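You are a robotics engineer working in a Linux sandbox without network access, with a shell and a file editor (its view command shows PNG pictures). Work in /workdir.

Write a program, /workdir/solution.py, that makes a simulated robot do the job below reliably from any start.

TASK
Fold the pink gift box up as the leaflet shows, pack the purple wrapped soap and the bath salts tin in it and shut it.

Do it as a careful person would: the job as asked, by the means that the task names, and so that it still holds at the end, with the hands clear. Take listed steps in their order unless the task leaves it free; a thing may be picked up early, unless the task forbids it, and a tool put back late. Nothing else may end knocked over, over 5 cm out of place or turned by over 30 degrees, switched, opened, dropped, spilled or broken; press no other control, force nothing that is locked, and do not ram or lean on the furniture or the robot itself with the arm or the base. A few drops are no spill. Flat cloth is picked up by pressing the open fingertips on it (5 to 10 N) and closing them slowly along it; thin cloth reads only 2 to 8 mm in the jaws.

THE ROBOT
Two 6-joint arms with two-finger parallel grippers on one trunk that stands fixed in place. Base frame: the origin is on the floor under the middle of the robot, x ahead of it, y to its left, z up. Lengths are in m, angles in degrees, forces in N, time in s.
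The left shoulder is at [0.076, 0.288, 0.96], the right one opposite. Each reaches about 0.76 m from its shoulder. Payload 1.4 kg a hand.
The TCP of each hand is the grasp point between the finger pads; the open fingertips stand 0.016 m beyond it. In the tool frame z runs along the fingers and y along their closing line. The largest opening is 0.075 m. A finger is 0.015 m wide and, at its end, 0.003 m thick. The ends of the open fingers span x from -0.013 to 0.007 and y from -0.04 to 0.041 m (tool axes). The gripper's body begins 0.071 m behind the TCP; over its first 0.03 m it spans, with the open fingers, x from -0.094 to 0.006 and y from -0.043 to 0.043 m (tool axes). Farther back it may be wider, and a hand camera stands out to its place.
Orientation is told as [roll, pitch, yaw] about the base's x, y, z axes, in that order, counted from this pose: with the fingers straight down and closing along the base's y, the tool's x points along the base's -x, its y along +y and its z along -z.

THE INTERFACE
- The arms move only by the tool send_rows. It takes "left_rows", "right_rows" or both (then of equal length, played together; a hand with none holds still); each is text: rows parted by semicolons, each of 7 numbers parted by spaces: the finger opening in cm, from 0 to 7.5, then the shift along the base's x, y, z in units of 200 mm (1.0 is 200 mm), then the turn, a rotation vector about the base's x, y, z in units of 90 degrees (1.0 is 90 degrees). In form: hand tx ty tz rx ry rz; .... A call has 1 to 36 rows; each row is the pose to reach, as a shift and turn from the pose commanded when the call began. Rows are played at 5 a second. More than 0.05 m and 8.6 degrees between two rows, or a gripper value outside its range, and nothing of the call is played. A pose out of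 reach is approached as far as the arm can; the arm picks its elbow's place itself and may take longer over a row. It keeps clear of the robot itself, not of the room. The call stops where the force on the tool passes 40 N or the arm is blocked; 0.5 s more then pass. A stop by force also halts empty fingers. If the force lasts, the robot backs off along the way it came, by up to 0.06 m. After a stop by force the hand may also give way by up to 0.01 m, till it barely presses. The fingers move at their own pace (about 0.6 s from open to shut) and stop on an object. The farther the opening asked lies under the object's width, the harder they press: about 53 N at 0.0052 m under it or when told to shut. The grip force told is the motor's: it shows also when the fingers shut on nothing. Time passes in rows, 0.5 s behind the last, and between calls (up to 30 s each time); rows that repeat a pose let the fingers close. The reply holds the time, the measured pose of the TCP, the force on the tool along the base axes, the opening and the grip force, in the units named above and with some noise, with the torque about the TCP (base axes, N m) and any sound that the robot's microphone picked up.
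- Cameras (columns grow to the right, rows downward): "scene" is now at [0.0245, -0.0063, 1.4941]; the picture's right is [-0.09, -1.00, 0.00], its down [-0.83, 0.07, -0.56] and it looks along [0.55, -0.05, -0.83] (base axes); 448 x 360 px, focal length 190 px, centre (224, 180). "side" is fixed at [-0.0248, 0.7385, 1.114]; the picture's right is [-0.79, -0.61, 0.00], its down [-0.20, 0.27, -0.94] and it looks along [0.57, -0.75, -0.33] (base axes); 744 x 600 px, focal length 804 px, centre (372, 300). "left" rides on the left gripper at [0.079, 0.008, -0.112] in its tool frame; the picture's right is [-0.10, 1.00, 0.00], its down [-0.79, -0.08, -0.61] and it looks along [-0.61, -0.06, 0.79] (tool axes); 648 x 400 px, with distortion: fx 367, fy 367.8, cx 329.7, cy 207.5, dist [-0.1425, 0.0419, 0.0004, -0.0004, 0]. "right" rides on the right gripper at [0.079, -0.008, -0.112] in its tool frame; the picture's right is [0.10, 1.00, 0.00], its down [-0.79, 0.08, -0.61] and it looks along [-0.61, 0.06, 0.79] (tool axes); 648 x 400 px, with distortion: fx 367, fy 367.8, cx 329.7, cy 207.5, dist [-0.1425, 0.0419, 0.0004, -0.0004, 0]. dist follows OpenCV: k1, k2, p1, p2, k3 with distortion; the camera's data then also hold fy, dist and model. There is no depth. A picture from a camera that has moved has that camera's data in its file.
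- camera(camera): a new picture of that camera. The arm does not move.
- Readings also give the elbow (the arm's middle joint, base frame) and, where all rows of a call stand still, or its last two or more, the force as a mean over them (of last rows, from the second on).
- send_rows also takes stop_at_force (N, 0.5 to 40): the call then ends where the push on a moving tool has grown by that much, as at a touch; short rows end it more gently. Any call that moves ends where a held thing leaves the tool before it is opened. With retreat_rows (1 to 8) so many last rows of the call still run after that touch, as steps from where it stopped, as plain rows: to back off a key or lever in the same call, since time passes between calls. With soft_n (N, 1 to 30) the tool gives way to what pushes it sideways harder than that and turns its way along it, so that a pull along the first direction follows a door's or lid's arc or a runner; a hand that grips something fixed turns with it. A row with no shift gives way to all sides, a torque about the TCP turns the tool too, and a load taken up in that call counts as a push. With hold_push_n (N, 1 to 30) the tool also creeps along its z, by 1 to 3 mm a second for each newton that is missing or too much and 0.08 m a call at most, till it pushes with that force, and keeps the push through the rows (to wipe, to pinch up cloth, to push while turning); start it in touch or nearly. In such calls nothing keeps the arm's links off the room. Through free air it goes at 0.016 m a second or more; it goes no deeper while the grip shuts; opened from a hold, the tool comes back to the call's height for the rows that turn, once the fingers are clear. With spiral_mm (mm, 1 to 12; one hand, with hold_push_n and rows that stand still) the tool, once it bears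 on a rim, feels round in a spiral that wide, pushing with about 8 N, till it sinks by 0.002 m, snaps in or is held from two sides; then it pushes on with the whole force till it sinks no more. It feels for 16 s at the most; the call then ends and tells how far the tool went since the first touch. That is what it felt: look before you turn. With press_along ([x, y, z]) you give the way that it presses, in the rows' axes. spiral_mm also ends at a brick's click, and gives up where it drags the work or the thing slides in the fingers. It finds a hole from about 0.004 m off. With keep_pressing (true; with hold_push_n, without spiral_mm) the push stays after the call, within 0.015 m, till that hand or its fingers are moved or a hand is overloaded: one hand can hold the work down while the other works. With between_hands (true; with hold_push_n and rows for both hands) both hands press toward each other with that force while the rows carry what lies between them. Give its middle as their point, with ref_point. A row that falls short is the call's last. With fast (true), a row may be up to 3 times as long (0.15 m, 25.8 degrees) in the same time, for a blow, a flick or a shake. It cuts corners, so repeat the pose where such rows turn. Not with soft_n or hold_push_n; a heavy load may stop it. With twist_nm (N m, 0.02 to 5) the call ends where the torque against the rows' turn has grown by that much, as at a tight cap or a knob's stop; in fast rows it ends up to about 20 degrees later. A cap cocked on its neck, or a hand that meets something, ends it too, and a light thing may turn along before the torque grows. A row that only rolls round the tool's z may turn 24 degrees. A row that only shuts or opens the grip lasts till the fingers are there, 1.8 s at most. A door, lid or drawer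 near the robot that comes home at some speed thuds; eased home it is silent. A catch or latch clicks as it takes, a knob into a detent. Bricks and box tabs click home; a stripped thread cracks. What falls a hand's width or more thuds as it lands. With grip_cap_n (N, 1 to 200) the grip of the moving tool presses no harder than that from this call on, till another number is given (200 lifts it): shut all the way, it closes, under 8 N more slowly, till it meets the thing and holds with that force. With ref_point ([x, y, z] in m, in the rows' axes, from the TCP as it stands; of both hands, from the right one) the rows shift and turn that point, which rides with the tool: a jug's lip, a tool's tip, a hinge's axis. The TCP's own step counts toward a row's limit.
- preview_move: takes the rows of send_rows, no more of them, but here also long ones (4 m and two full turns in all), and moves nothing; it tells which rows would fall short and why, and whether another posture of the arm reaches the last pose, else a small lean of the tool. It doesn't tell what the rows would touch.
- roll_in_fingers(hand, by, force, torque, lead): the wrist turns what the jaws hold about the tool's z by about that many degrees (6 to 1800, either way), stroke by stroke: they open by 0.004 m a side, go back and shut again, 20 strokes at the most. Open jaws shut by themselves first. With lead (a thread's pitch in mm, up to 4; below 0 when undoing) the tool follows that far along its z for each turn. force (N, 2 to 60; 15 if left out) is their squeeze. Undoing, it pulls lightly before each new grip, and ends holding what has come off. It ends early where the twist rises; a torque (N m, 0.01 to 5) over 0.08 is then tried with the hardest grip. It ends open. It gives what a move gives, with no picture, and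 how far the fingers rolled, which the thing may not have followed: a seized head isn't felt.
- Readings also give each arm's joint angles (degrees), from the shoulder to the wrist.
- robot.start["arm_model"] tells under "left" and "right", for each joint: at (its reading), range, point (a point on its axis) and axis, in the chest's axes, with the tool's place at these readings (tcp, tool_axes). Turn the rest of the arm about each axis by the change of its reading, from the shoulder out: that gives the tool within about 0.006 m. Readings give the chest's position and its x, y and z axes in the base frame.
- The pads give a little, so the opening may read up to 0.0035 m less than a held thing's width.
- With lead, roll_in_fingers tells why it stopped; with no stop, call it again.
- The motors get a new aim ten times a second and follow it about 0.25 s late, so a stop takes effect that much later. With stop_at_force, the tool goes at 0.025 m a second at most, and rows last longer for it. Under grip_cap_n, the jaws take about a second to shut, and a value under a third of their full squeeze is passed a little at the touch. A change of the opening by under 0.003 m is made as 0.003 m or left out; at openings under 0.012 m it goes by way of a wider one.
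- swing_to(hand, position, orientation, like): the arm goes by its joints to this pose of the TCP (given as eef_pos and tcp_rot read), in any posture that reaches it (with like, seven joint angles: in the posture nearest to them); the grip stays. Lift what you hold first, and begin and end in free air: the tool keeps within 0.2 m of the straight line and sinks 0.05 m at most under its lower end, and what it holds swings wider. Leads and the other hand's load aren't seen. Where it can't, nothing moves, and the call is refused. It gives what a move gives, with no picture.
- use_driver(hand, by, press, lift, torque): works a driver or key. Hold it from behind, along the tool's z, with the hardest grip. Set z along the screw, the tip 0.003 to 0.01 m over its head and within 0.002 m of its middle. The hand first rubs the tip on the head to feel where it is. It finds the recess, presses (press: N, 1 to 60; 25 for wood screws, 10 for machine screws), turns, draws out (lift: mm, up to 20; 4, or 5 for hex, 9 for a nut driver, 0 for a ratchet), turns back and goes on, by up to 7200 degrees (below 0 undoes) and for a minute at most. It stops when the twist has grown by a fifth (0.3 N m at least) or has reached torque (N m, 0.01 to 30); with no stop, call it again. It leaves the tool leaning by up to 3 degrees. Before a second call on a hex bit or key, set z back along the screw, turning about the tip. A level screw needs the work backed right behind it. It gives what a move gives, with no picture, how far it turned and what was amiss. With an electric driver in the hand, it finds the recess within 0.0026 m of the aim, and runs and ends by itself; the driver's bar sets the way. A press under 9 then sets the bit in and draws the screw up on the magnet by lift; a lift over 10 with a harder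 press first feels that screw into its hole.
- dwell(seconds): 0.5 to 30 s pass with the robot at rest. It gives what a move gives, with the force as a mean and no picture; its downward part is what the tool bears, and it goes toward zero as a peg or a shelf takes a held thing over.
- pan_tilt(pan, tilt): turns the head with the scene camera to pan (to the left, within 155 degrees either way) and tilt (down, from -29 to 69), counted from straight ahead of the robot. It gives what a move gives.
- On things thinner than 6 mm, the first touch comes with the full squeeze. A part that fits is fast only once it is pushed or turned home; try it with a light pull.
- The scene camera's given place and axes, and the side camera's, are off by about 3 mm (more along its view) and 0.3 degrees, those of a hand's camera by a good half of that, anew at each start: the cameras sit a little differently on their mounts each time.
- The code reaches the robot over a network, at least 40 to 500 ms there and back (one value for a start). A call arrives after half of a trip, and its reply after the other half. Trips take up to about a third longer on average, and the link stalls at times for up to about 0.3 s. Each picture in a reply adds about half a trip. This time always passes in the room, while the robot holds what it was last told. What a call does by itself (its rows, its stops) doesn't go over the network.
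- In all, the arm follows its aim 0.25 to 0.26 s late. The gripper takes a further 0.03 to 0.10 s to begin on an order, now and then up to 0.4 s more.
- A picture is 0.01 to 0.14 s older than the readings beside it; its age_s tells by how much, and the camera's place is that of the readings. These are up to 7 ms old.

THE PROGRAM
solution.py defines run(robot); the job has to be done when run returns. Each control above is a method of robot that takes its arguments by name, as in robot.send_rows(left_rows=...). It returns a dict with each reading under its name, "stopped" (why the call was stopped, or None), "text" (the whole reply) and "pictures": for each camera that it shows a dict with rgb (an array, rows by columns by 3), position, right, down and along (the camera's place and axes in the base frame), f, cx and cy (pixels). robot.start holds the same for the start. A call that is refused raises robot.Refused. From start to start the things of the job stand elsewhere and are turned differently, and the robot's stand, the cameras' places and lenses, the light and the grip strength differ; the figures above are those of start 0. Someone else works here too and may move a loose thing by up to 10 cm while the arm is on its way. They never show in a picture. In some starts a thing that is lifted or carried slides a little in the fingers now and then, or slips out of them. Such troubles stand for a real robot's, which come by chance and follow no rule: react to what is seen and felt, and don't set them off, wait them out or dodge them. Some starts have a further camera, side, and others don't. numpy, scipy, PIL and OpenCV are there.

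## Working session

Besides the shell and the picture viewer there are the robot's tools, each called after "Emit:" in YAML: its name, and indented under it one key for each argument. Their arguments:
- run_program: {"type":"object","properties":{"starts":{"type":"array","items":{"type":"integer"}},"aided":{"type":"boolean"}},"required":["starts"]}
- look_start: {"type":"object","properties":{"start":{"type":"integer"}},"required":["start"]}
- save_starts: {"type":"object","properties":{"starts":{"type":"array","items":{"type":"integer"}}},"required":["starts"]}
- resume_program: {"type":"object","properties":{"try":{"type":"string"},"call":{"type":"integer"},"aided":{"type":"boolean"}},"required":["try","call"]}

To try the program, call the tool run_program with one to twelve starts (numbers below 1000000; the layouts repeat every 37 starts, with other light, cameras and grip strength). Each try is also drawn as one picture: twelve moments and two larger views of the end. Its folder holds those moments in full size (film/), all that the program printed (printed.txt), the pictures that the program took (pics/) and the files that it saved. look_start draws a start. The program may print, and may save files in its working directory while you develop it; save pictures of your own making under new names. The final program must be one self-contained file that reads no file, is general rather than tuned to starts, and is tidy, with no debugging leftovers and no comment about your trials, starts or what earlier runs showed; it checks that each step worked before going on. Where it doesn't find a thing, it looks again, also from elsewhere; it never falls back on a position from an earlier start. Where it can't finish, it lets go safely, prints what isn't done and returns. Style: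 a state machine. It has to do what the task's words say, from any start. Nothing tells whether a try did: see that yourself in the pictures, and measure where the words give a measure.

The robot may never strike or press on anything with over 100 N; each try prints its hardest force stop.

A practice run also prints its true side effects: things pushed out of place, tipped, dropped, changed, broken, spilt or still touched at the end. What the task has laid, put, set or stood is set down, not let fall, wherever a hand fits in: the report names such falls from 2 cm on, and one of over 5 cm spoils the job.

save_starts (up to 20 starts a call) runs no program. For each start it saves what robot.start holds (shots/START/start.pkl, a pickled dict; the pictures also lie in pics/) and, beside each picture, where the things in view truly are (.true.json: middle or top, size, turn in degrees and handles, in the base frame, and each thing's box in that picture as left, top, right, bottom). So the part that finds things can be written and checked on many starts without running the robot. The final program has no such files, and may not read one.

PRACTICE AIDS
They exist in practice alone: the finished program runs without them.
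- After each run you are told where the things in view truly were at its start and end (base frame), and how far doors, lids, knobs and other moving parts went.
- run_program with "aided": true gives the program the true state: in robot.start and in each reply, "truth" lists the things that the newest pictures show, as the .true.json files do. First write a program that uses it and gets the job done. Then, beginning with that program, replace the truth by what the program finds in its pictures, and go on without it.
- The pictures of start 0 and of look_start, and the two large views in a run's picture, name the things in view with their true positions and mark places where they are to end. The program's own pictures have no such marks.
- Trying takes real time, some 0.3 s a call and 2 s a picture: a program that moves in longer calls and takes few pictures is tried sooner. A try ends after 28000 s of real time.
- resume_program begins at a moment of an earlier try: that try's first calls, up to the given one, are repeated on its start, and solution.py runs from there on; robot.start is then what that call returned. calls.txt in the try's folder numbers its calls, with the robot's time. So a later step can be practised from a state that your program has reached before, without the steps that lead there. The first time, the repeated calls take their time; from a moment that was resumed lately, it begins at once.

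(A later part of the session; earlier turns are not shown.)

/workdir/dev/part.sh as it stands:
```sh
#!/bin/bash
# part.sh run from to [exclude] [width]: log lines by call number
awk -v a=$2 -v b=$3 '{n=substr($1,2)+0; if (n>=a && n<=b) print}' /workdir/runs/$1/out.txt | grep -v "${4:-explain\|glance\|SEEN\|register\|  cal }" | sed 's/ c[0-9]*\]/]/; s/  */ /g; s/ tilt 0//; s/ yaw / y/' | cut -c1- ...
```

```bash
cd /workdir; dev/part.sh 086_start24 172 400 "explain\|glance\|register\|  cal \|miss \|down \|top " 140 | grep -v "^.*SEEN.*flap=xx" | head -40; echo; dev/part.sh 086_start7 210 282 "explain\|glance\|register\|  cal \|let_go\|take_h\|settle\|SEEN" 175 | sed 's/push //; s/[0-9]*,[0-9]*,72[12] y[0-9.]* //' | head -40
```

```text
[181 t582] SEEN 356,363,721 y106.6 flap=120 rs=79 ls=76
[181 t582] TRUE 362,359,722 y106.0 rs=78 ls=76
[181 t582] == CARRY for fold the left front ear left side=right side flip=-1 tilt=0.00 y=0.00 cost=0.00 -> 336,243,721 y61.6 fla
[198 t626] SEEN 338,245,721 y61.9 flap=119 rs=78 ls=77
[198 t626] TRUE 343,241,722 y61.0 rs=78 ls=76
[198 t626] == WORK fold the left front ear right flip=1 tilt=-95.00 y=-3.00 cost=0.14 | left side=right side flip=-1 tilt=0.00 y=-25.00 cost
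[216 t676] == WORK fold the left front ear right flip=1 tilt=-95.00 y=-3.00 cost=0.13 | left side=right side flip=-1 tilt=0.00 y=-25.00 cost
[236 t730] SEEN 333,240,721 y61.6 flap=119 rs=73 ls=76 lfe=59
[236 t730] TRUE 340,237,722 y61.0 rs=77 ls=75 lfe=60
[236 t730] == WORK fold the right back ear left flip=-1 tilt=-95.00 y=-3.00 cost=0.16 | right side=left side flip=1 tilt=20.00 y=-0.00 cost=
[254 t781] SEEN 339,241,721 y62.4 rs=74 rbe=81 ls=77 lfe=59
[254 t781] TRUE 345,238,722 y62.0 rs=73 rbe=81 ls=74 lfe=60
[254 t781] == WORK fold the right back ear left flip=-1 tilt=-95.00 y=-3.00 cost=0.20 | right side=left side flip=1 tilt=-0.00 y=25.00 cost=
[271 t830] SEEN 340,241,721 y63.1 rs=72 rbe=86 ls=75 lfe=59
[271 t830] TRUE 346,237,722 y63.0 rs=71 rbe=86 ls=74 lfe=60
[271 t830] == CARRY for fold the right front ear left side=right side flip=-1 tilt=0.00 y=0.00 cost=0.00 -> 340,321,721 y108.1 rs
[288 t874] SEEN 341,320,721 y107.5 flap=-7 rs=71 rbe=86 ls=75 lfe=58
[288 t874] TRUE 347,316,722 y107.0 rs=72 rbe=86 ls=74 lfe=60
[288 t874] == WORK fold the right front ear left flip=-1 tilt=85.00 y=3.00 cost=0.04 | right side=left side flip=1 tilt=-20.00 y=-20.00 cost
[307 t932] SEEN 343,317,721 y107.7 flap=-7 rs=70 rfe=59 rbe=85 ls=75 lfe=57
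[307 t932] TRUE 349,312,722 y107.0 rs=68 rfe=60 rbe=86 ls=76 lfe=60
[307 t932] STOP
[307 t932] END 349,312,722 y107.0 rs=68 rfe=60 rbe=86 ls=76 lfe=60 {'fold the right side': 4, 'fold the left side': 8, 'fold the left front 

[210 t648] TRUE rs=76 rfe=59 rbe=88 ls=74 lfe=60
[210 t648] == CARRY for fold the left back ear right side=left side flip=1 tilt=-0.00 y=-0.00 cost=0.00 -> rs=
[216 t670] do:1505 r miss 2,1,-1 w 2.0 0,0,0 F -5,-3,2 rs=76 rfe=59 rbe=88 ls=74 lfe=60
[220 t680] TRUE rs=76 rfe=59 rbe=88 ls=74 lfe=60
[220 t680] == WORK fold the left back ear right flip=-1 tilt=95.00 y=3.00 cost=0.24 | left side=right side flip=-1 tilt=20.00 y=20.00 cost=0.10
[233 t717] do:1688 r miss 0,0,0 w 2.0 0,0,0 F 4,4,-1 rs=76 rfe=59 rbe=88 ls=74 lfe=60 lbe=159
[235 t738] do:1690 r miss 1,0,0 w 2.0 0,0,0 F 6,6,-1 rs=75 rfe=59 rbe=88 ls=75 lfe=60 lbe=88
[240 t744] TRUE rs=75 rfe=59 rbe=88 ls=75 lfe=60 lbe=88
[240 t744] == CARRY for roll the front wall in left side=right side flip=-1 tilt=20.00 y=0.00 cost=0.10 -> rs=
[247 t767] do:1505 l miss -1,1,-2 w 2.0 0,0,0 F 1,-2,2 rs=75 rfe=59 rbe=88 ls=75 lfe=60 lbe=88
[250 t770] TRUE rs=75 rfe=59 rbe=88 ls=75 lfe=60 lbe=88
[250 t770] == WORK roll the front wall in right flip=1 tilt=-30 y=-15 cost=0.39 | left side=right side flip=1 tilt=20.00 y=10.00 cost=0.15
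[257 t788] do:1730 l miss 0,1,2 w 2.0 0,0,-2 F 4,0,-1 rs=88 rfe=59 rbe=88 ls=75 lfe=60 lbe=88
[260 t797] do:1742 l miss 1,-3,3 w 2.0 0,0,-2 F 2,0,1 445,206,732 y20.0 tilt 9 bw=8 rs=88 rfe=59 rbe=88 ls=75 lfe=60 lbe=88
[261 t799] do:1743 r miss -3,6,1 w 0.0 0,0,0 F -2,-3,1 445,208,732 y20.0 tilt 9 bw=8 rs=88 rfe=59 rbe=88 ls=75 lfe=60 lbe=88
[262 t801] do:1744 l miss 4,-5,3 w 2.0 0,0,-10 F 0,2,7 tilt 1 fw=8 wt=8 iw=7 rs=88 rfe=60 rbe=88 ls=75 lfe=60 lbe=88
[263 t805] do:1745 r miss 8,-16,-4 w 0.0 -1,2,0 F -4,-6,-1 wt=27 rs=87 rfe=60 rbe=88 ls=75 lfe=60 lbe=88
[264 t808] do:1746 r miss 13,9,21 w 54.7 0,0,-5 F 0,0,1 wt=27 rs=87 rfe=60 rbe=88 ls=75 lfe=60 lbe=88
[265 t809] do:1750 r miss 17,15,29 w 54.7 0,0,-5 F -1,-1,0 wt=27 rs=87 rfe=60 rbe=88 ls=75 lfe=48 lbe=88
[266 t811] do:1750 r miss 16,15,27 w 50.7 0,0,-5 F 0,0,1 wt=27 rs=87 rfe=60 rbe=88 ls=75 lfe=44 lbe=88
[267 t812] do:1750 r miss 16,15,26 w 42.8 0,0,-5 F 0,0,2 wt=27 rs=87 rfe=60 rbe=88 ls=75 lfe=40 lbe=88
[268 t813] do:1750 r miss 16,14,21 w 32.6 0,0,-5 F 1,4,5 wt=27 rs=87 rfe=60 rbe=88 ls=75 lfe=41 lbe=88
[269 t814] do:1755 r miss 17,8,15 w 7.5 0,0,-4 F 0,4,5 wt=27 rs=87 rfe=60 rbe=88 ls=75 lfe=51 lbe=88
[270 t816] do:1756 r miss 5,4,11 w 0.0 0,0,0 F 2,2,0 wt=27 rs=87 rfe=60 rbe=88 ls=75 lfe=51 lbe=88
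[282 t860] TRUE wt=27 rs=78 rfe=60 rbe=85 ls=75 lfe=51 lbe=88
[282 t860] == WORK roll the front wall in right flip=1 tilt=-30 y=-15 cost=0.39 | left side=right side flip=1 tilt=20.00 y=10.00 cost=0.15
```

```bash
cd /workdir; wc -l src/*.py; cat src/10_geometry.py src/20_card.py
```

```text
   133 src/10_geometry.py
   128 src/15_arm.py
   152 src/20_card.py
   191 src/30_vision.py
    89 src/35_room.py
   213 src/40_motion.py
   222 src/50_planner.py
   264 src/60_bench.py
   471 src/70_skills.py
   185 src/75_pack.py
   149 src/80_job.py
   139 src/90_dev.py
  2336 total
"""Folds the pink gift box as its leaflet shows, packs the soap and the tin in it and shuts it.

The box is tracked as a tree of hinged panels that is fitted to the hand cameras' pictures. The same
pictures calibrate the arms. A state machine works on the first goal of the leaflet that the tracked
box does not meet, and looks again after every step.

Base-frame lengths are in m. Places on the card are in mm, and hinge angles are in degrees.
"""
import collections
import contextlib
import copy
import functools
import itertools
import re
from types import SimpleNamespace

import cv2
import numpy as np
from scipy.optimize import least_squares
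from scipy.sparse import coo_matrix
from scipy.sparse.csgraph import dijkstra
from scipy.spatial import cKDTree
from scipy.spatial.transform import Rotation

HANDS = ('left', 'right')
OTHER = {'left': 'right', 'right': 'left'}
EX, EY, EZ = np.eye(3)
NONE = np.zeros(3)
DOWN = np.diag([-1.0, 1.0, -1.0])
TABLE = 0.72
MM = 0.001


class Setback(Exception):
    """A step cannot go on as planned."""


# ---------------------------------------------------------------- geometry

def unit(v):
    return np.asarray(v, float) / np.linalg.norm(v)


def turn(vector):
    return cv2.Rodrigues(np.asarray(vector, float))[0]


def rotvec(R):
    return Rotation.from_matrix(R).as_rotvec()


def frame(R=np.eye(3), p=NONE):
    T = np.eye(4)
    T[:3, :3], T[:3, 3] = R, p
    return T


def shift(p):
    return frame(p=p)


def inv(T):
    return frame(T[:3, :3].T, -T[:3, :3].T @ T[:3, 3])


def apply(T, points):
    """Points carried by one pose, or by each of many."""
    points = np.asarray(points, float)
    if T.ndim == 2:
        return points @ T[:3, :3].T + T[:3, 3]
    return points @ np.swapaxes(T[:, :3, :3], 1, 2) + T[:, None, :3, 3]


def about(point, vector):
    R = turn(vector)
    return frame(R, point - R @ point)


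def gap(A, B):
    """Shift and turn that take the pose B to A."""
    return np.r_[A[:3, 3] - B[:3, 3], rotvec(A[:3, :3] @ B[:3, :3].T)]


def square(axes):
    u, _, vt = np.linalg.svd(np.array(axes, float).T)
    return u @ vt


def from_rpy(angles):
    return Rotation.from_euler('xyz', angles, degrees=True).as_matrix() @ DOWN


def to_rpy(R):
    return Rotation.from_matrix(R @ DOWN).as_euler('xyz', degrees=True)


def lying(x, y, yaw, z=TABLE + 1.5 * MM):
    return frame(turn(EZ * np.radians(yaw)), (x, y, z))


def heading(T):
    return np.degrees(np.arctan2(T[1, 0], T[0, 0]))


def wrapped(degrees):
    return (degrees + 180) % 360 - 180


def way(degrees):
    """A direction in a plane, as a complex number."""
    return np.exp(1j * np.radians(degrees))


def choices(**values):
    return [SimpleNamespace(**dict(zip(values, v))) for v in itertools.product(*values.values())]


class Block:
    """A cuboid obstacle."""

    def __init__(self, pose, low, high):
        low, high = np.array(low, float), np.array(high, float)
        self.pose, self.half = pose @ shift((low + high) / 2), (high - low) / 2
        self.into = inv(self.pose)

    def distance(self, points):
        d = np.abs(apply(self.into, points)) - self.half
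        return np.linalg.norm(np.maximum(d, 0), axis=-1) + np.minimum(d.max(-1), 0)

    def corners(self):
        return apply(self.pose, np.array(list(itertools.product((-1, 1), repeat=3))) * self.half)


# ---------------------------------------------------------------- the card

def mirrored(points):
    return [(-x, y) for x, y in reversed(points)]


def both_halves(points):
    return points + mirrored(points)


def layout():
    """Per panel: parent, a point of its crease, the way out from there and its outline, in the flat blank.

    The origin is the middle of the base; the lid lies toward +y. The base and the back wall both turn
    on their common crease, which always rests on the table.
    """
    panels = {
        'base': (None, (0, 71.5), (0, -1), both_halves([(81.5, -71.5), (81.5, 71.5)])),
        'front wall': ('base', (0, -71.5), (0, -1), both_halves([(81.5, -122.6), (81.5, -71.5)])),
        'wall top': ('front wall', (0, -122.6), (0, -1), both_halves([(78, -129.3), (78.5, -122.6)])),
        'inner wall': ('wall top', (0, -129.3), (0, -1), both_halves([(76, -178.5), (78, -129.3)])),
        'back wall': (None, (0, 71.5), (0, 1), both_halves([(81, 71.5), (81, 122.7)])),
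        'lid': ('back wall', (0, 122.7), (0, 1), both_halves([(77.1, 122.7), (77.1, 255.6)])),
        'flap': ('lid', (0, 255.6), (0, 1), both_halves([(72, 255.6), (61, 298)]))}
    for name, sign in (('right', 1), ('left', -1)):
        own, side = list if sign > 0 else mirrored, name + ' side'
        panels[side] = ('base', (81.5 * sign, 0), (sign, 0),
                        own([(81.5, -68.2), (132.7, -68.2), (132.7, 68.2), (81.5, 68.2)]))
        panels[name + ' front ear'] = (side, (107.8 * sign, -68.2), (0, -1), own(
            [(84.3, -68.2), (84.3, -126.5), (121, -126.5), (131.3, -106.5), (131.3, -68.2)]))
        panels[name + ' back ear'] = (side, (107.8 * sign, 68.2), (0, 1), own(
            [(131.3, 68.2), (131.3, 106), (121, 126.5), (84.3, 126.5), (84.3, 68.2)]))
        panels[name + ' wing'] = ('lid', (77.1 * sign, 205), (sign, 0), own(
            [(77.1, 128.5), (86, 131), (100, 144), (120.5, 176), (120.5, 233), (77.1, 248)]))
    return panels


LAYOUT = layout()
PANELS = list(LAYOUT)
SIDES = ('left side', 'right side')
FRONT_EARS = ('left front ear', 'right front ear')
BACK_EARS = ('left back ear', 'right back ear')
FRONT = ('front wall', 'wall top', 'inner wall')
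WINGS = ('left wing', 'right wing')
HALF_CARD = 1.5


def parent(name):
    return LAYOUT[name][0]


def family(name):
    """A panel and all that hang on it."""
    return {name}.union(*(family(k) for k in PANELS if parent(k) == name))


def crease(name):
    """Frame of a crease in the flat blank: x outward, y along the crease, z up."""
    _, point, out, _ = LAYOUT[name]
    out = np.r_[out, 0.0]
    return frame(np.array([out, np.cross(EZ, out), EZ]).T, np.r_[point, 0] * MM)


def bend(degrees):
    return frame(turn(-EY * np.radians(degrees)))


CREASES = {name: crease(name) for name in PANELS}
CARRIES = np.array([[k in family(j) for j in PANELS] for k in PANELS])


def card_shape():
    """Points along the panels' rims, and the planes that bound each panel as a solid."""
    rim = SimpleNamespace(point=[], out=[], panel=[], length=[])
    planes, is_cut = np.zeros((len(PANELS), 8, 4)), np.zeros((len(PANELS), 8), bool)
    for k, name in enumerate(PANELS):
        corners = np.c_[LAYOUT[name][3], np.zeros(len(LAYOUT[name][3]))] * MM
        creases = [inv(CREASES[j]) for j in PANELS if j == name or parent(j) == name]
        planes[k], planes[k, 1] = (0, 0, 1, HALF_CARD * MM), (0, 0, -1, HALF_CARD * MM)
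        for i, (a, b) in enumerate(zip(corners, np.roll(corners, -1, 0))):
            length, out = np.linalg.norm(b - a), np.cross(unit(b - a), EZ)
            planes[k, 2 + i] = np.r_[out, out @ a]
            is_cut[k, 2 + i] = all(np.abs(apply(C, [a, b])[:, 0]).max() > 0.1 * MM for C in creases)
            count = max(1, round(length / 0.007))
            for t in (np.arange(count) + 0.5) / count:
                for values, value in zip(vars(rim).values(), (a + (b - a) * t, out, k, length / count)):
                    values.append(value)
    return SimpleNamespace(**{k: np.array(v) for k, v in vars(rim).items()}), planes, is_cut


RIM, PLANES, IS_CUT = card_shape()


class Box:
    """Where the card lies on the table, and the angles of its hinges."""

    def __init__(self, place, angle=None):
        self.place, self.angle = place, angle or dict.fromkeys(PANELS, 0.0)

    def at(self, place):
        return Box(place, self.angle)

    def bent(self, angles):
        return Box(self.place, {**self.angle, **angles})

    def frames(self):
        """Per panel, the pose that takes the flat blank's points to where they are."""
        frames = {None: self.place}
        for name, C in CREASES.items():
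            frames[name] = frames[parent(name)] @ C @ bend(self.angle[name]) @ inv(C)
        return frames

    def stack(self):
        return np.array([self.frames[name] for name in PANELS])

    def rim(self):
        T = self.stack[RIM.panel]
        return np.einsum('nij,nj->ni', T[:, :3, :3], RIM.point) + T[:, :3, 3]

    def hinge(self, name):
        return self.frames[parent(name)] @ CREASES[name]

    def point(self, x, y, z, name=None):
        return apply(self.frames[name], np.array([x, y, z]) * MM)

    def behind(self, name, x, y, off=0):
        """Middle of the shut fingertips when they stand off mm from a panel's outer face."""
        return self.point(x, y, -4.5 - off, name)

    def block(self, name):
        outline = np.array(LAYOUT[name][3])
        return Block(self.frames[name], np.r_[outline.min(0), -HALF_CARD] * MM, np.r_[outline.max(0), HALF_CARD] * MM)

    def cast(self, eye, rays):
        """Per ray: the inverse of its length to the card (0 for a miss), and whether it meets a pink face."""
        normals = np.einsum('kij,kpj->kpi', self.stack[:, :3, :3], PLANES[..., :3])
        height = PLANES[..., 3] + np.einsum('kpi,ki->kp', normals, self.stack[:, :3, 3] - eye)
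        slopes = (normals / (height + 1e-9)[..., None]).astype(np.float32)
        rays = np.ascontiguousarray(rays.T, np.float32)
        near, pink = np.zeros(rays.shape[1], np.float32), np.zeros(rays.shape[1], bool)
        for slope, facing, cut in zip(slopes, height < 0, IS_CUT):
            s = slope @ rays
            enter = s[facing].min(0, initial=1e3)
            hit = (enter > s[~facing].max(0, initial=0)) & (enter > near)
            near[hit] = enter[hit]
            pink[hit] = s[facing & cut][:, hit].min(0, initial=2e3) > enter[hit]
        return near, pink
```

```bash
cd /workdir; cat src/60_bench.py src/80_job.py
```

```text
# ---------------------------------------------------------------- keeping track of the box

WOBBLE = 0.002, 0.5
RANGES = {name: (-6, 120) for name in PANELS}


def convincing(fit):
    return fit.count > 50 and fit.share > 0.6 and not fit.missed


class Bench:
    """The workplace: the arms, the furniture, the box as it was last seen, and the looking that keeps them known."""

    def __init__(self, rig):
        self.rig, self.arms, self.planner = rig, rig.arms, None
        self.box, self.gifts = Box(np.eye(4)), gifts()
        # Hinges that rest on the table or are locked, and the ranges of those that were moved since the last look.
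        self.fixed, self.unsure, self.guesses = dict(self.box.angle), {}, []
        self.clicks, self.packed, self.hunted = 0, [], None
        self.random = np.random.default_rng(0)

    def survey(self, pan):
        """Finds the furniture and the box with the head's camera."""
        self.rig.call('pan_tilt', pan=pan, tilt=57)
        view = self.rig.picture()
        table, sure = find_table([view])
        leaflet, sure_too = find_leaflet([view], table)
        view.hide(leaflet_corners(leaflet), 1)
        tray, _ = find_tray([view], table @ shift((0.18, -0.1, 0)), (0.18, 0.45))
        fit = max((find_box(view, box, table) for box in [self.box, *self.guesses]), key=lambda fit: fit.score)
        if min(sure, sure_too) < 0.4 or fit.count < 40 or fit.share < 0.4:
            raise Setback('the table, the leaflet or the box is not to be seen')
        self.planner, self.box = Planner(self.rig, table, leaflet, tray), self.box.at(fit.box.place)

    def travel(self, arm, pose, opening=None):
        """Takes an arm through free air to a pose."""
        arm.chain, arm.contact = arm.calibrated or arm.chain, TIP
        opening = arm.opening if opening is None else opening
        path = self.planner.path(arm, pose, max(opening, arm.width()), self.box)
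        keys = [Key(pose, opening, NONE) for pose in arm.chain.poses(path)]
        if arm.load is not None:
            return arm.go(*keys, step=0.02, carrying=True)
        arm.go(*keys, step=0.04, turn_step=7.5, grip_cap_n=200)
        if arm.adrift and self.planner.free_room(arm, arm.goal[None], opening, self.box)[0] > 0.8:
            arm.swing(pose)

    def park(self, *arms):
        for arm in arms:
            if steps_in(gap(arm.aim(), HOME[arm.hand]), 0.03, 10) > 1:
                self.travel(arm, HOME[arm.hand])

    def release(self):
        """Sets down what a hand carries, eases off, opens the fingers and backs both hands away from the card."""
        for arm in self.arms.values():
            with contextlib.suppress(Setback):
                if arm.load is not None and arm.width() > 0.03:
                    arm.go(raised(arm.aim(), TABLE + 0.006 - apply(arm.aim(), arm.load)[:, 2].min()), step=0.005, stop_at_force=8)
            arm.load = None
            if self.planner and self.planner.free_room(arm, arm.goal[None], arm.opening, self.box)[0] < 1:
                with contextlib.suppress(Setback):
                    arm.go(Key(arm.pose(), min(arm.width() + 0.015, 0.075), NONE), hold=2, grip_cap_n=200)
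                with contextlib.suppress(Setback):
                    arm.go(raised(backed(arm.aim(), 0.04), 0.02), raised(backed(arm.aim(), 0.04), 0.05), step=0.012)

    def clear_hands(self):
        for arm in self.arms.values():
            with contextlib.suppress(Setback):
                self.park(arm)

    def locked(self):
        """Whether the front wall's tabs have clicked and it stands as it should. From then on it holds the sides too."""
        angle = self.box.angle
        if self.clicks and angle['front wall'] > 83 and abs(angle['wall top'] + angle['inner wall'] - 179) < 15:
            self.fixed.update(zip(FRONT, (89.5, 85, 94)), **dict.fromkeys(FRONT_EARS, 90), **dict.fromkeys(SIDES, 89))
            self.box = self.box.bent(self.fixed)
            return True
        self.clicks = 0
        return False

    def holds(self, gift):
        x, y, _ = np.abs(apply(inv(self.box.place), gift.place[:3, 3]))
        return x < 0.06 and y < 0.045

    def find(self, gift):
        """Looks for a gift where it was, then on the tray, in the box and round these."""
        things, self.hunted = self.planner.things, None
        spots = [place[:3, 3] for place in (gift.place, things['tray'].pose, self.box.place) if place is not None]
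        spots += [spots[-2] + d for d in ring(0.12, 5)] + [spots[-1] + d for d in ring(0.17, 5)]
        things.pop(gift.name, None)
        gift.place, views = None, []
        while spots:
            spot = np.r_[spots.pop(0)[:2], TABLE + 0.023]
            plans = [view for arm in self.arms.values() if arm.calibrated for view in self.viewpoints(arm, spot, 0.2, 0.3, 20)]
            if not plans:
                continue
            views.append(self.take(max(plans, key=lambda view: 3 * self.shows(view, spot) - 0.12 * view.distance)))
            found = gift.find(views[-1:], spot, 0.2)
            if found is not None and self.shows(views[-1], found[:3, 3]) < 0.8 and gift.place is None:
                spots.insert(0, found[:3, 3])
                gift.place = found
            elif found is not None:
                gift.place = found
                self.packed = [other for other in self.gifts if (self.holds(gift) if other is gift else other in self.packed)]
                if gift not in self.packed:
                    things[gift.name] = gift.block()
                return
        raise Setback(f'the {gift.name} is not to be seen')

    def shows(self, view, spot):
        """How well a view shows the surroundings of a spot: from 0 to 1."""
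        pixels, depth = view.project(spot + ring(0.045, 12))
        unhidden = self.box.cast(view.pose[:3, 3], view.rays(pixels))[0] * depth < 1
        return np.mean(view.read(view.clear, pixels) * unhidden) * min(1, 0.3 + unit(view.pose[:3, 3] - spot)[2])

    def other(self, arm):
        return self.arms[OTHER[arm.hand]]

    def hinges(self, free=3.0):
        """How far each hinge may be from the angle that it is believed to have."""
        return {name: 8.0 if name in self.unsure else 0.7 if name in self.fixed else free for name in PANELS}

    def expect(self, angles, *guesses, low=-30, high=30):
        """Notes the angles that hinges should have after a step, and others that they may have if it failed."""
        for name, angle in angles.items():
            self.fixed.pop(name, None)
            self.unsure[name] = max(min(angle + low, self.box.angle[name] - 6), -6), angle + high
        self.box, self.guesses = self.box.bent(angles), [self.box.bent(guess) for guess in guesses]

    def approach(self, arm, pose, opening):
        """Brings a hand near the card, makes sure that the card is still there, and corrects the arm by what it sees."""
        self.travel(arm, pose, opening)
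        self.glance(arm)

    def glance(self, arm):
        view = arm.picture()
        fit = refine([view], self.box, 0.0015, self.hinges(1.5), WOBBLE)
        if fit.expected > 40 and fit.share < 0.45:
            raise Setback('the box is not as it was')
        arm.chain = arm.chain.adjusted(0, fit.views[0].pose @ inv(view.pose))
        self.box = fit.box.bent(self.fixed)

    def viewpoints(self, arm, target, near=0.17, far=0.32, count=40):
        """Postures in free air from which the arm's camera sees a point, and the views from them."""
        draw, n = self.random.uniform, 30 * count
        lean = np.radians(draw(0, 45, n)) * way(draw(0, 360, n))
        R = (Rotation.from_rotvec(np.c_[lean.real, lean.imag, np.zeros(n)]) * Rotation.from_rotvec(draw(0, 2 * np.pi, (n, 1)) * EZ)).as_matrix() @ DOWN
        spot = apply(arm.lens, np.c_[draw(-0.35, 0.35, n), draw(-0.35, -0.05, n), np.ones(n)] * draw(near, far, (n, 1)))
        poses = np.tile(np.eye(4), (n, 1, 1))
        poses[:, :3, :3], poses[:, :3, 3] = R, target - np.einsum('nij,nj->ni', R, spot)
        joints, ease = arm.chain.ease(poses)
        joints = joints[(ease > 0.5) & (poses[:, 2, 3] > TABLE + 0.09)][:3 * count]
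        if len(joints):
            joints = joints[self.planner.free_room(arm, joints, 0.075, self.box) > 1.2][:count]
        return [self.view_from(arm, posture) for posture in joints]

    @staticmethod
    def view_from(arm, joints):
        view = copy.copy(arm.sight)
        view.arm, view.joints, view.pose = arm, joints, arm.chain.poses(joints)[0] @ arm.lens
        view.distance = np.abs(joints - arm.goal) @ [1, 1, 1, 0.5, 0.5, 0.3]
        return view

    def take(self, plan):
        """Takes the picture that a planned view stands for."""
        if plan.distance > 0.01:
            self.travel(plan.arm, plan.arm.chain.poses(plan.joints)[0], 0.0)
        return plan.arm.picture()

    def calibrate(self, arm):
        """Fits the offsets of an arm's joints, its place and its camera's mount to pictures of the box."""
        self.park(self.other(arm))
        seen, tried, values = [], [], np.zeros(18)
        for _ in range(14):
            target = self.box.rim[self.random.integers(len(RIM.point))] * 0.4 + self.box.rim.mean(0) * 0.6
            plans = self.viewpoints(arm, target, *((0.17, 0.32) if seen else (0.27, 0.38)))
            if not plans:
                continue
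            plan = max(plans, key=lambda view: min(len(view.edges(self.box, 3).depth), 45 if seen else 999) / 30 - 0.15 * view.distance
                       + min((np.linalg.norm((view.joints - joints) * [2, 2, 2, 1, 1, 0.5]) for joints in tried), default=0))
            tried.append(plan.joints)
            fit = self.register(self.take(plan), 0.03 if len(seen) > 1 else 0.07)
            if fit.count > 50 and fit.share > 0.65:
                seen.append(fit)
                values, misfits = fit_arm(arm, seen, values, self.box.place[:3, 3])
                if np.sum(misfits < 3) >= 8:
                    arm.calibrated = arm.chain
                    return
        arm.chain, arm.lens = arm.nominal, arm.mount
        raise Setback(f'the {arm.hand} arm could not be calibrated')

    def register(self, view, reach):
        """Fits the pose of a view that may be far off to the box."""
        found = copy.copy(view)
        found.pose = self.box.place @ inv(relocate([view], self.box, reach, 12).place) @ view.pose
        fits = [refine([start], self.box, 1e-5, self.hinges(1.0), (0.02, 4), (30, 20, 12, 8, 5, 3)) for start in (view, found)]
        return max(fits, key=lambda fit: fit.score)

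    def look(self):
        """Takes pictures, each from where it tells the most, till the box is known again."""
        arms, views, known = [arm for arm in self.arms.values() if arm.calibrated], [], 0
        for arm in arms:
            arm.chain = arm.calibrated
        wanted = np.r_[np.repeat([0.001, 0.001, 0.007], 1), np.radians([1.5 if name in self.unsure else 4 for name in PANELS])]
        prior = np.diag(spreads(0.02, self.hinges(), WOBBLE)[:OWN] ** -2.0)
        for attempt in range(6):
            moved = np.isin(RIM.panel, [PANELS.index(name) for name in self.unsure or PANELS])
            plans = [self.view_from(arm, arm.goal) for arm in arms if not views]
            plans += [view for arm in arms for view in self.viewpoints(arm, self.box.rim[moved].mean(0) * 0.6 + self.box.rim.mean(0) * 0.4, count=20)]
            if not plans:
                continue
            gains = [foreseen(view, self.box, WOBBLE) for view in plans]
            doubts = [np.sqrt(np.diag(np.linalg.inv(prior + known + gain))) for gain, _ in gains]
            worth = [np.log(min(count, 130) + 1) - np.log(np.maximum(doubt / wanted, 1)).sum() - 0.12 * view.distance - 0.3 * (view.distance > 0.01)
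                     for view, doubt, (_, count) in zip(plans, doubts, gains)]
            views = views[-3:] + [self.take(plans[np.argmax(worth)])]
            known = known * 0.7 + gains[np.argmax(worth)][0]
            fit = self.explain(views)
            if fit.count > 50 and fit.share > 0.6:
                self.box = fit.box.bent({name: angle for name, angle in self.fixed.items() if abs(fit.box.angle[name] - angle) < 12})
                if (convincing(fit) or attempt > 2) and (max((fit.doubt[name] for name in self.unsure), default=0) < 2.5 or attempt > 1):
                    self.fixed = {name: angle for name, angle in self.fixed.items() if self.box.angle[name] == angle}
                    self.unsure, self.guesses = {}, []
                    return
        raise Setback('the box is lost')

    def explain(self, views):
        """The state of the box that agrees best with the views."""
        def polished(box, slide=0.005):
            return refine(views, box, slide, self.hinges(), WOBBLE)

        def scanned(fit, ranges):
            box = fit.box
            for name in PANELS:
                if name in ranges:
                    box = scan(fit.views, box, name, *ranges[name])
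            return max(fit, polished(box), key=lambda fit: fit.score)

        best, moving = None, set().union(*map(family, self.unsure)) if len(self.unsure) < 3 else ()
        for reach, swing in ((0, 0), (0.03, 12), (0.13, 45)):
            for box in [self.box, *(guess.at(self.box.place) for guess in self.guesses)]:
                fit = scanned(polished(relocate(views, box, reach, swing, skip=moving) if reach else box), self.unsure)
                best = fit if best is None or fit.score > best.score else best
            if best.missed and best.share > 0.5:
                best = scanned(best, {name: RANGES[name] for name in best.missed if name not in ('base', 'wall top')})
            if convincing(best):
                break
        return best


def fit_arm(arm, fits, values, centre):
    """Sets the arm's calibration by the fitted poses of its views; gives the values and each view's misfit."""
    def use(x):
        arm.chain = arm.nominal.adjusted(x[:6], shift(x[12:15]) @ about(centre, x[15:]))
        arm.lens = frame(turn(x[9:12]), x[6:9]) @ arm.mount

    def misfits(x):
        use(x)
        return np.einsum('nij,nj->ni', weights, [gap(fit.views[0].pose, pose) for fit, pose in zip(fits, arm.chain.poses(joints) @ arm.lens)])

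    joints, prior = np.array([fit.views[0].joints for fit in fits]), np.repeat([0.05, 0.05, 0.002, 0.005, 0.012, 0.015], 3)
    unmodelled = np.diag(np.repeat([0.0008, 0.003], 3) ** 2)
    weights = np.array([np.linalg.inv(np.linalg.cholesky(fit.covariance[OWN:, OWN:] + unmodelled)) for fit in fits])
    values = least_squares(lambda x: np.r_[misfits(x).ravel(), x / prior], values, loss='soft_l1', f_scale=2, x_scale=prior).x
    return values, np.sqrt(np.mean(misfits(values) ** 2, 1))
# ---------------------------------------------------------------- the state machine

class Job:
    """Each state is a method that returns the next state."""

    def __init__(self, robot):
        self.bench = Bench(Rig(robot))
        self.tries, self.met = collections.Counter(), set()
        self.skills, self.skill, self.picks, self.leg = [], None, None, None
        self.legs = self.setbacks = self.surveys = 0

    def run(self):
        state = self.start
        while state:
            try:
                state = state()
            except Setback as setback:
                print(f'Setback: {setback}')
                self.setbacks += 1
                state = self.give_up if self.setbacks > 30 else self.survey if state in (self.start, self.survey, self.look) else self.recover

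    def start(self):
        for arm in self.bench.arms.values():
            arm.swing(HOME[arm.hand])
        return self.survey

    def survey(self):
        bench = self.bench
        self.surveys += 1
        if self.surveys > 8:
            return self.give_up
        if bench.planner:
            bench.clear_hands()
        bench.survey((4, -12, 18)[(self.surveys - 1) % 3])
        if not any(arm.calibrated for arm in bench.arms.values()):
            bench.calibrate(bench.arms['left' if bench.box.place[1, 3] > 0 else 'right'])
        return self.look

    def look(self):
        self.bench.look()
        if self.bench.hunted:
            self.bench.find(self.bench.hunted)
        return self.choose

    def folded(self, name, good, enough, patience):
        """Whether a fold will do: it should rest at good, but after some tries or once it has done so, enough is enough."""
        angle = self.bench.box.angle[name]
        if angle >= good or angle >= enough and (name in self.met or self.tries[f'fold the {name}'] >= patience):
            self.met.add(name)
            return True
        return False

    def open_steps(self):
        """The skills that would further the first step of the leaflet that is not done."""
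        bench, angle = self.bench, self.bench.box.angle
        if not bench.locked():
            if angle['front wall'] > 80 and angle['wall top'] + angle['inner wall'] > 150:
                return [LockFront()]
            return ([Stroke(name) for name in SIDES if not self.folded(name, 76, 55, 8)]
                    or [Ear(name, 108) for name in FRONT_EARS if not self.folded(name, 48, 38, 2)]
                    + [Ear(name, 160) for name in BACK_EARS if not self.folded(name, 83, 62, 2)]
                    or [RollFront()])
        on_lid = ([Stroke(name) for name in WINGS if not self.folded(name, 87, 80, 9)]
                  or [Stroke(name) for name in ['flap'] if not self.folded(name, 50, 40, 8)])
        if on_lid:
            return on_lid if angle['base'] > 25 else [RaiseBack()]
        if angle['base'] > 10:
            return [SetDown()]
        loose = [gift for gift in bench.gifts if gift not in bench.packed]
        for gift in loose:
            if gift.place is None:
                bench.find(gift)
        if loose:
            packs = [Pack(gift) for gift in loose]
            return [pack for pack in packs if any(o.cost < 0.9 for o in pack.takes(bench))][:1] or [Pull(loose[0])]
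        return [] if angle['back wall'] > 80 and angle['lid'] > 82 else [Shut()]

    def choose(self):
        bench = self.bench
        self.skills = self.open_steps()
        if not self.skills:
            return self.finish
        skills = [skill for skill in self.skills if self.tries[skill.label] < skill.PATIENCE]
        if not skills:
            return self.give_up
        skills = [skill for skill in skills if self.skill and skill.label == self.skill.label] or skills
        rated = []
        for skill in skills:
            plans = skill.plans(bench)
            bests = [bench.planner.best(roles) for roles in plans]
            rated.append((sum(min(cost, 9) for cost, _ in bests), bests[0][1], skill, plans))
        rated.sort(key=lambda entry: entry[0])
        cost, self.picks, self.skill, plans = rated[0]
        if cost > 0.5 * sum(map(len, plans)) and not isinstance(self.skill, Pull) and self.legs < (2 if self.picks else 6):
            grips = Carry().grips(bench.box)
            for later, (cost, _, skill, plans) in enumerate(rated):
                self.leg = bench.planner.station(bench.box, plans, grips, min(cost, 6) - 0.1) if not (later and self.picks) else None
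                if self.leg:
                    self.skill = skill
                    return self.carry
        if not self.picks:
            self.tries[self.skill.label] += 1
            raise Setback(f'no way to {self.skill.label}')
        return self.work

    def prepare(self, arms):
        """Calibrates the arms that are new to the work and parks the idle one. Tells whether the plan still holds."""
        new = [arm for arm in arms if not arm.calibrated]
        for arm in new:
            self.bench.calibrate(arm)
        self.bench.park(*(arm for arm in self.bench.arms.values() if arm is not arms[-1]))
        return not new

    def carry(self):
        if not self.prepare([self.leg.arm]):
            return self.choose
        self.legs += 1
        Carry().do(self.bench, self.leg)
        return self.look

    def work(self):
        if not self.prepare([o.arm for o in self.picks]):
            return self.choose
        self.legs = 0
        self.tries[self.skill.label] += 1
        self.skill.do(self.bench, *self.picks)
        return self.look

    def recover(self):
        self.bench.release()
        return self.look

    def finish(self):
        self.bench.clear_hands()
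        self.bench.rig.wait(20)
        self.bench.look()
        if self.open_steps():
            return self.choose
        self.bench.clear_hands()
        print('The box is folded, packed and shut.')

    def give_up(self):
        self.bench.release()
        self.bench.clear_hands()
        print('Not done:', ', '.join(skill.label for skill in self.skills) or 'finding the box', 'and all that follows.')


def run(robot):
    Job(robot).run()
```

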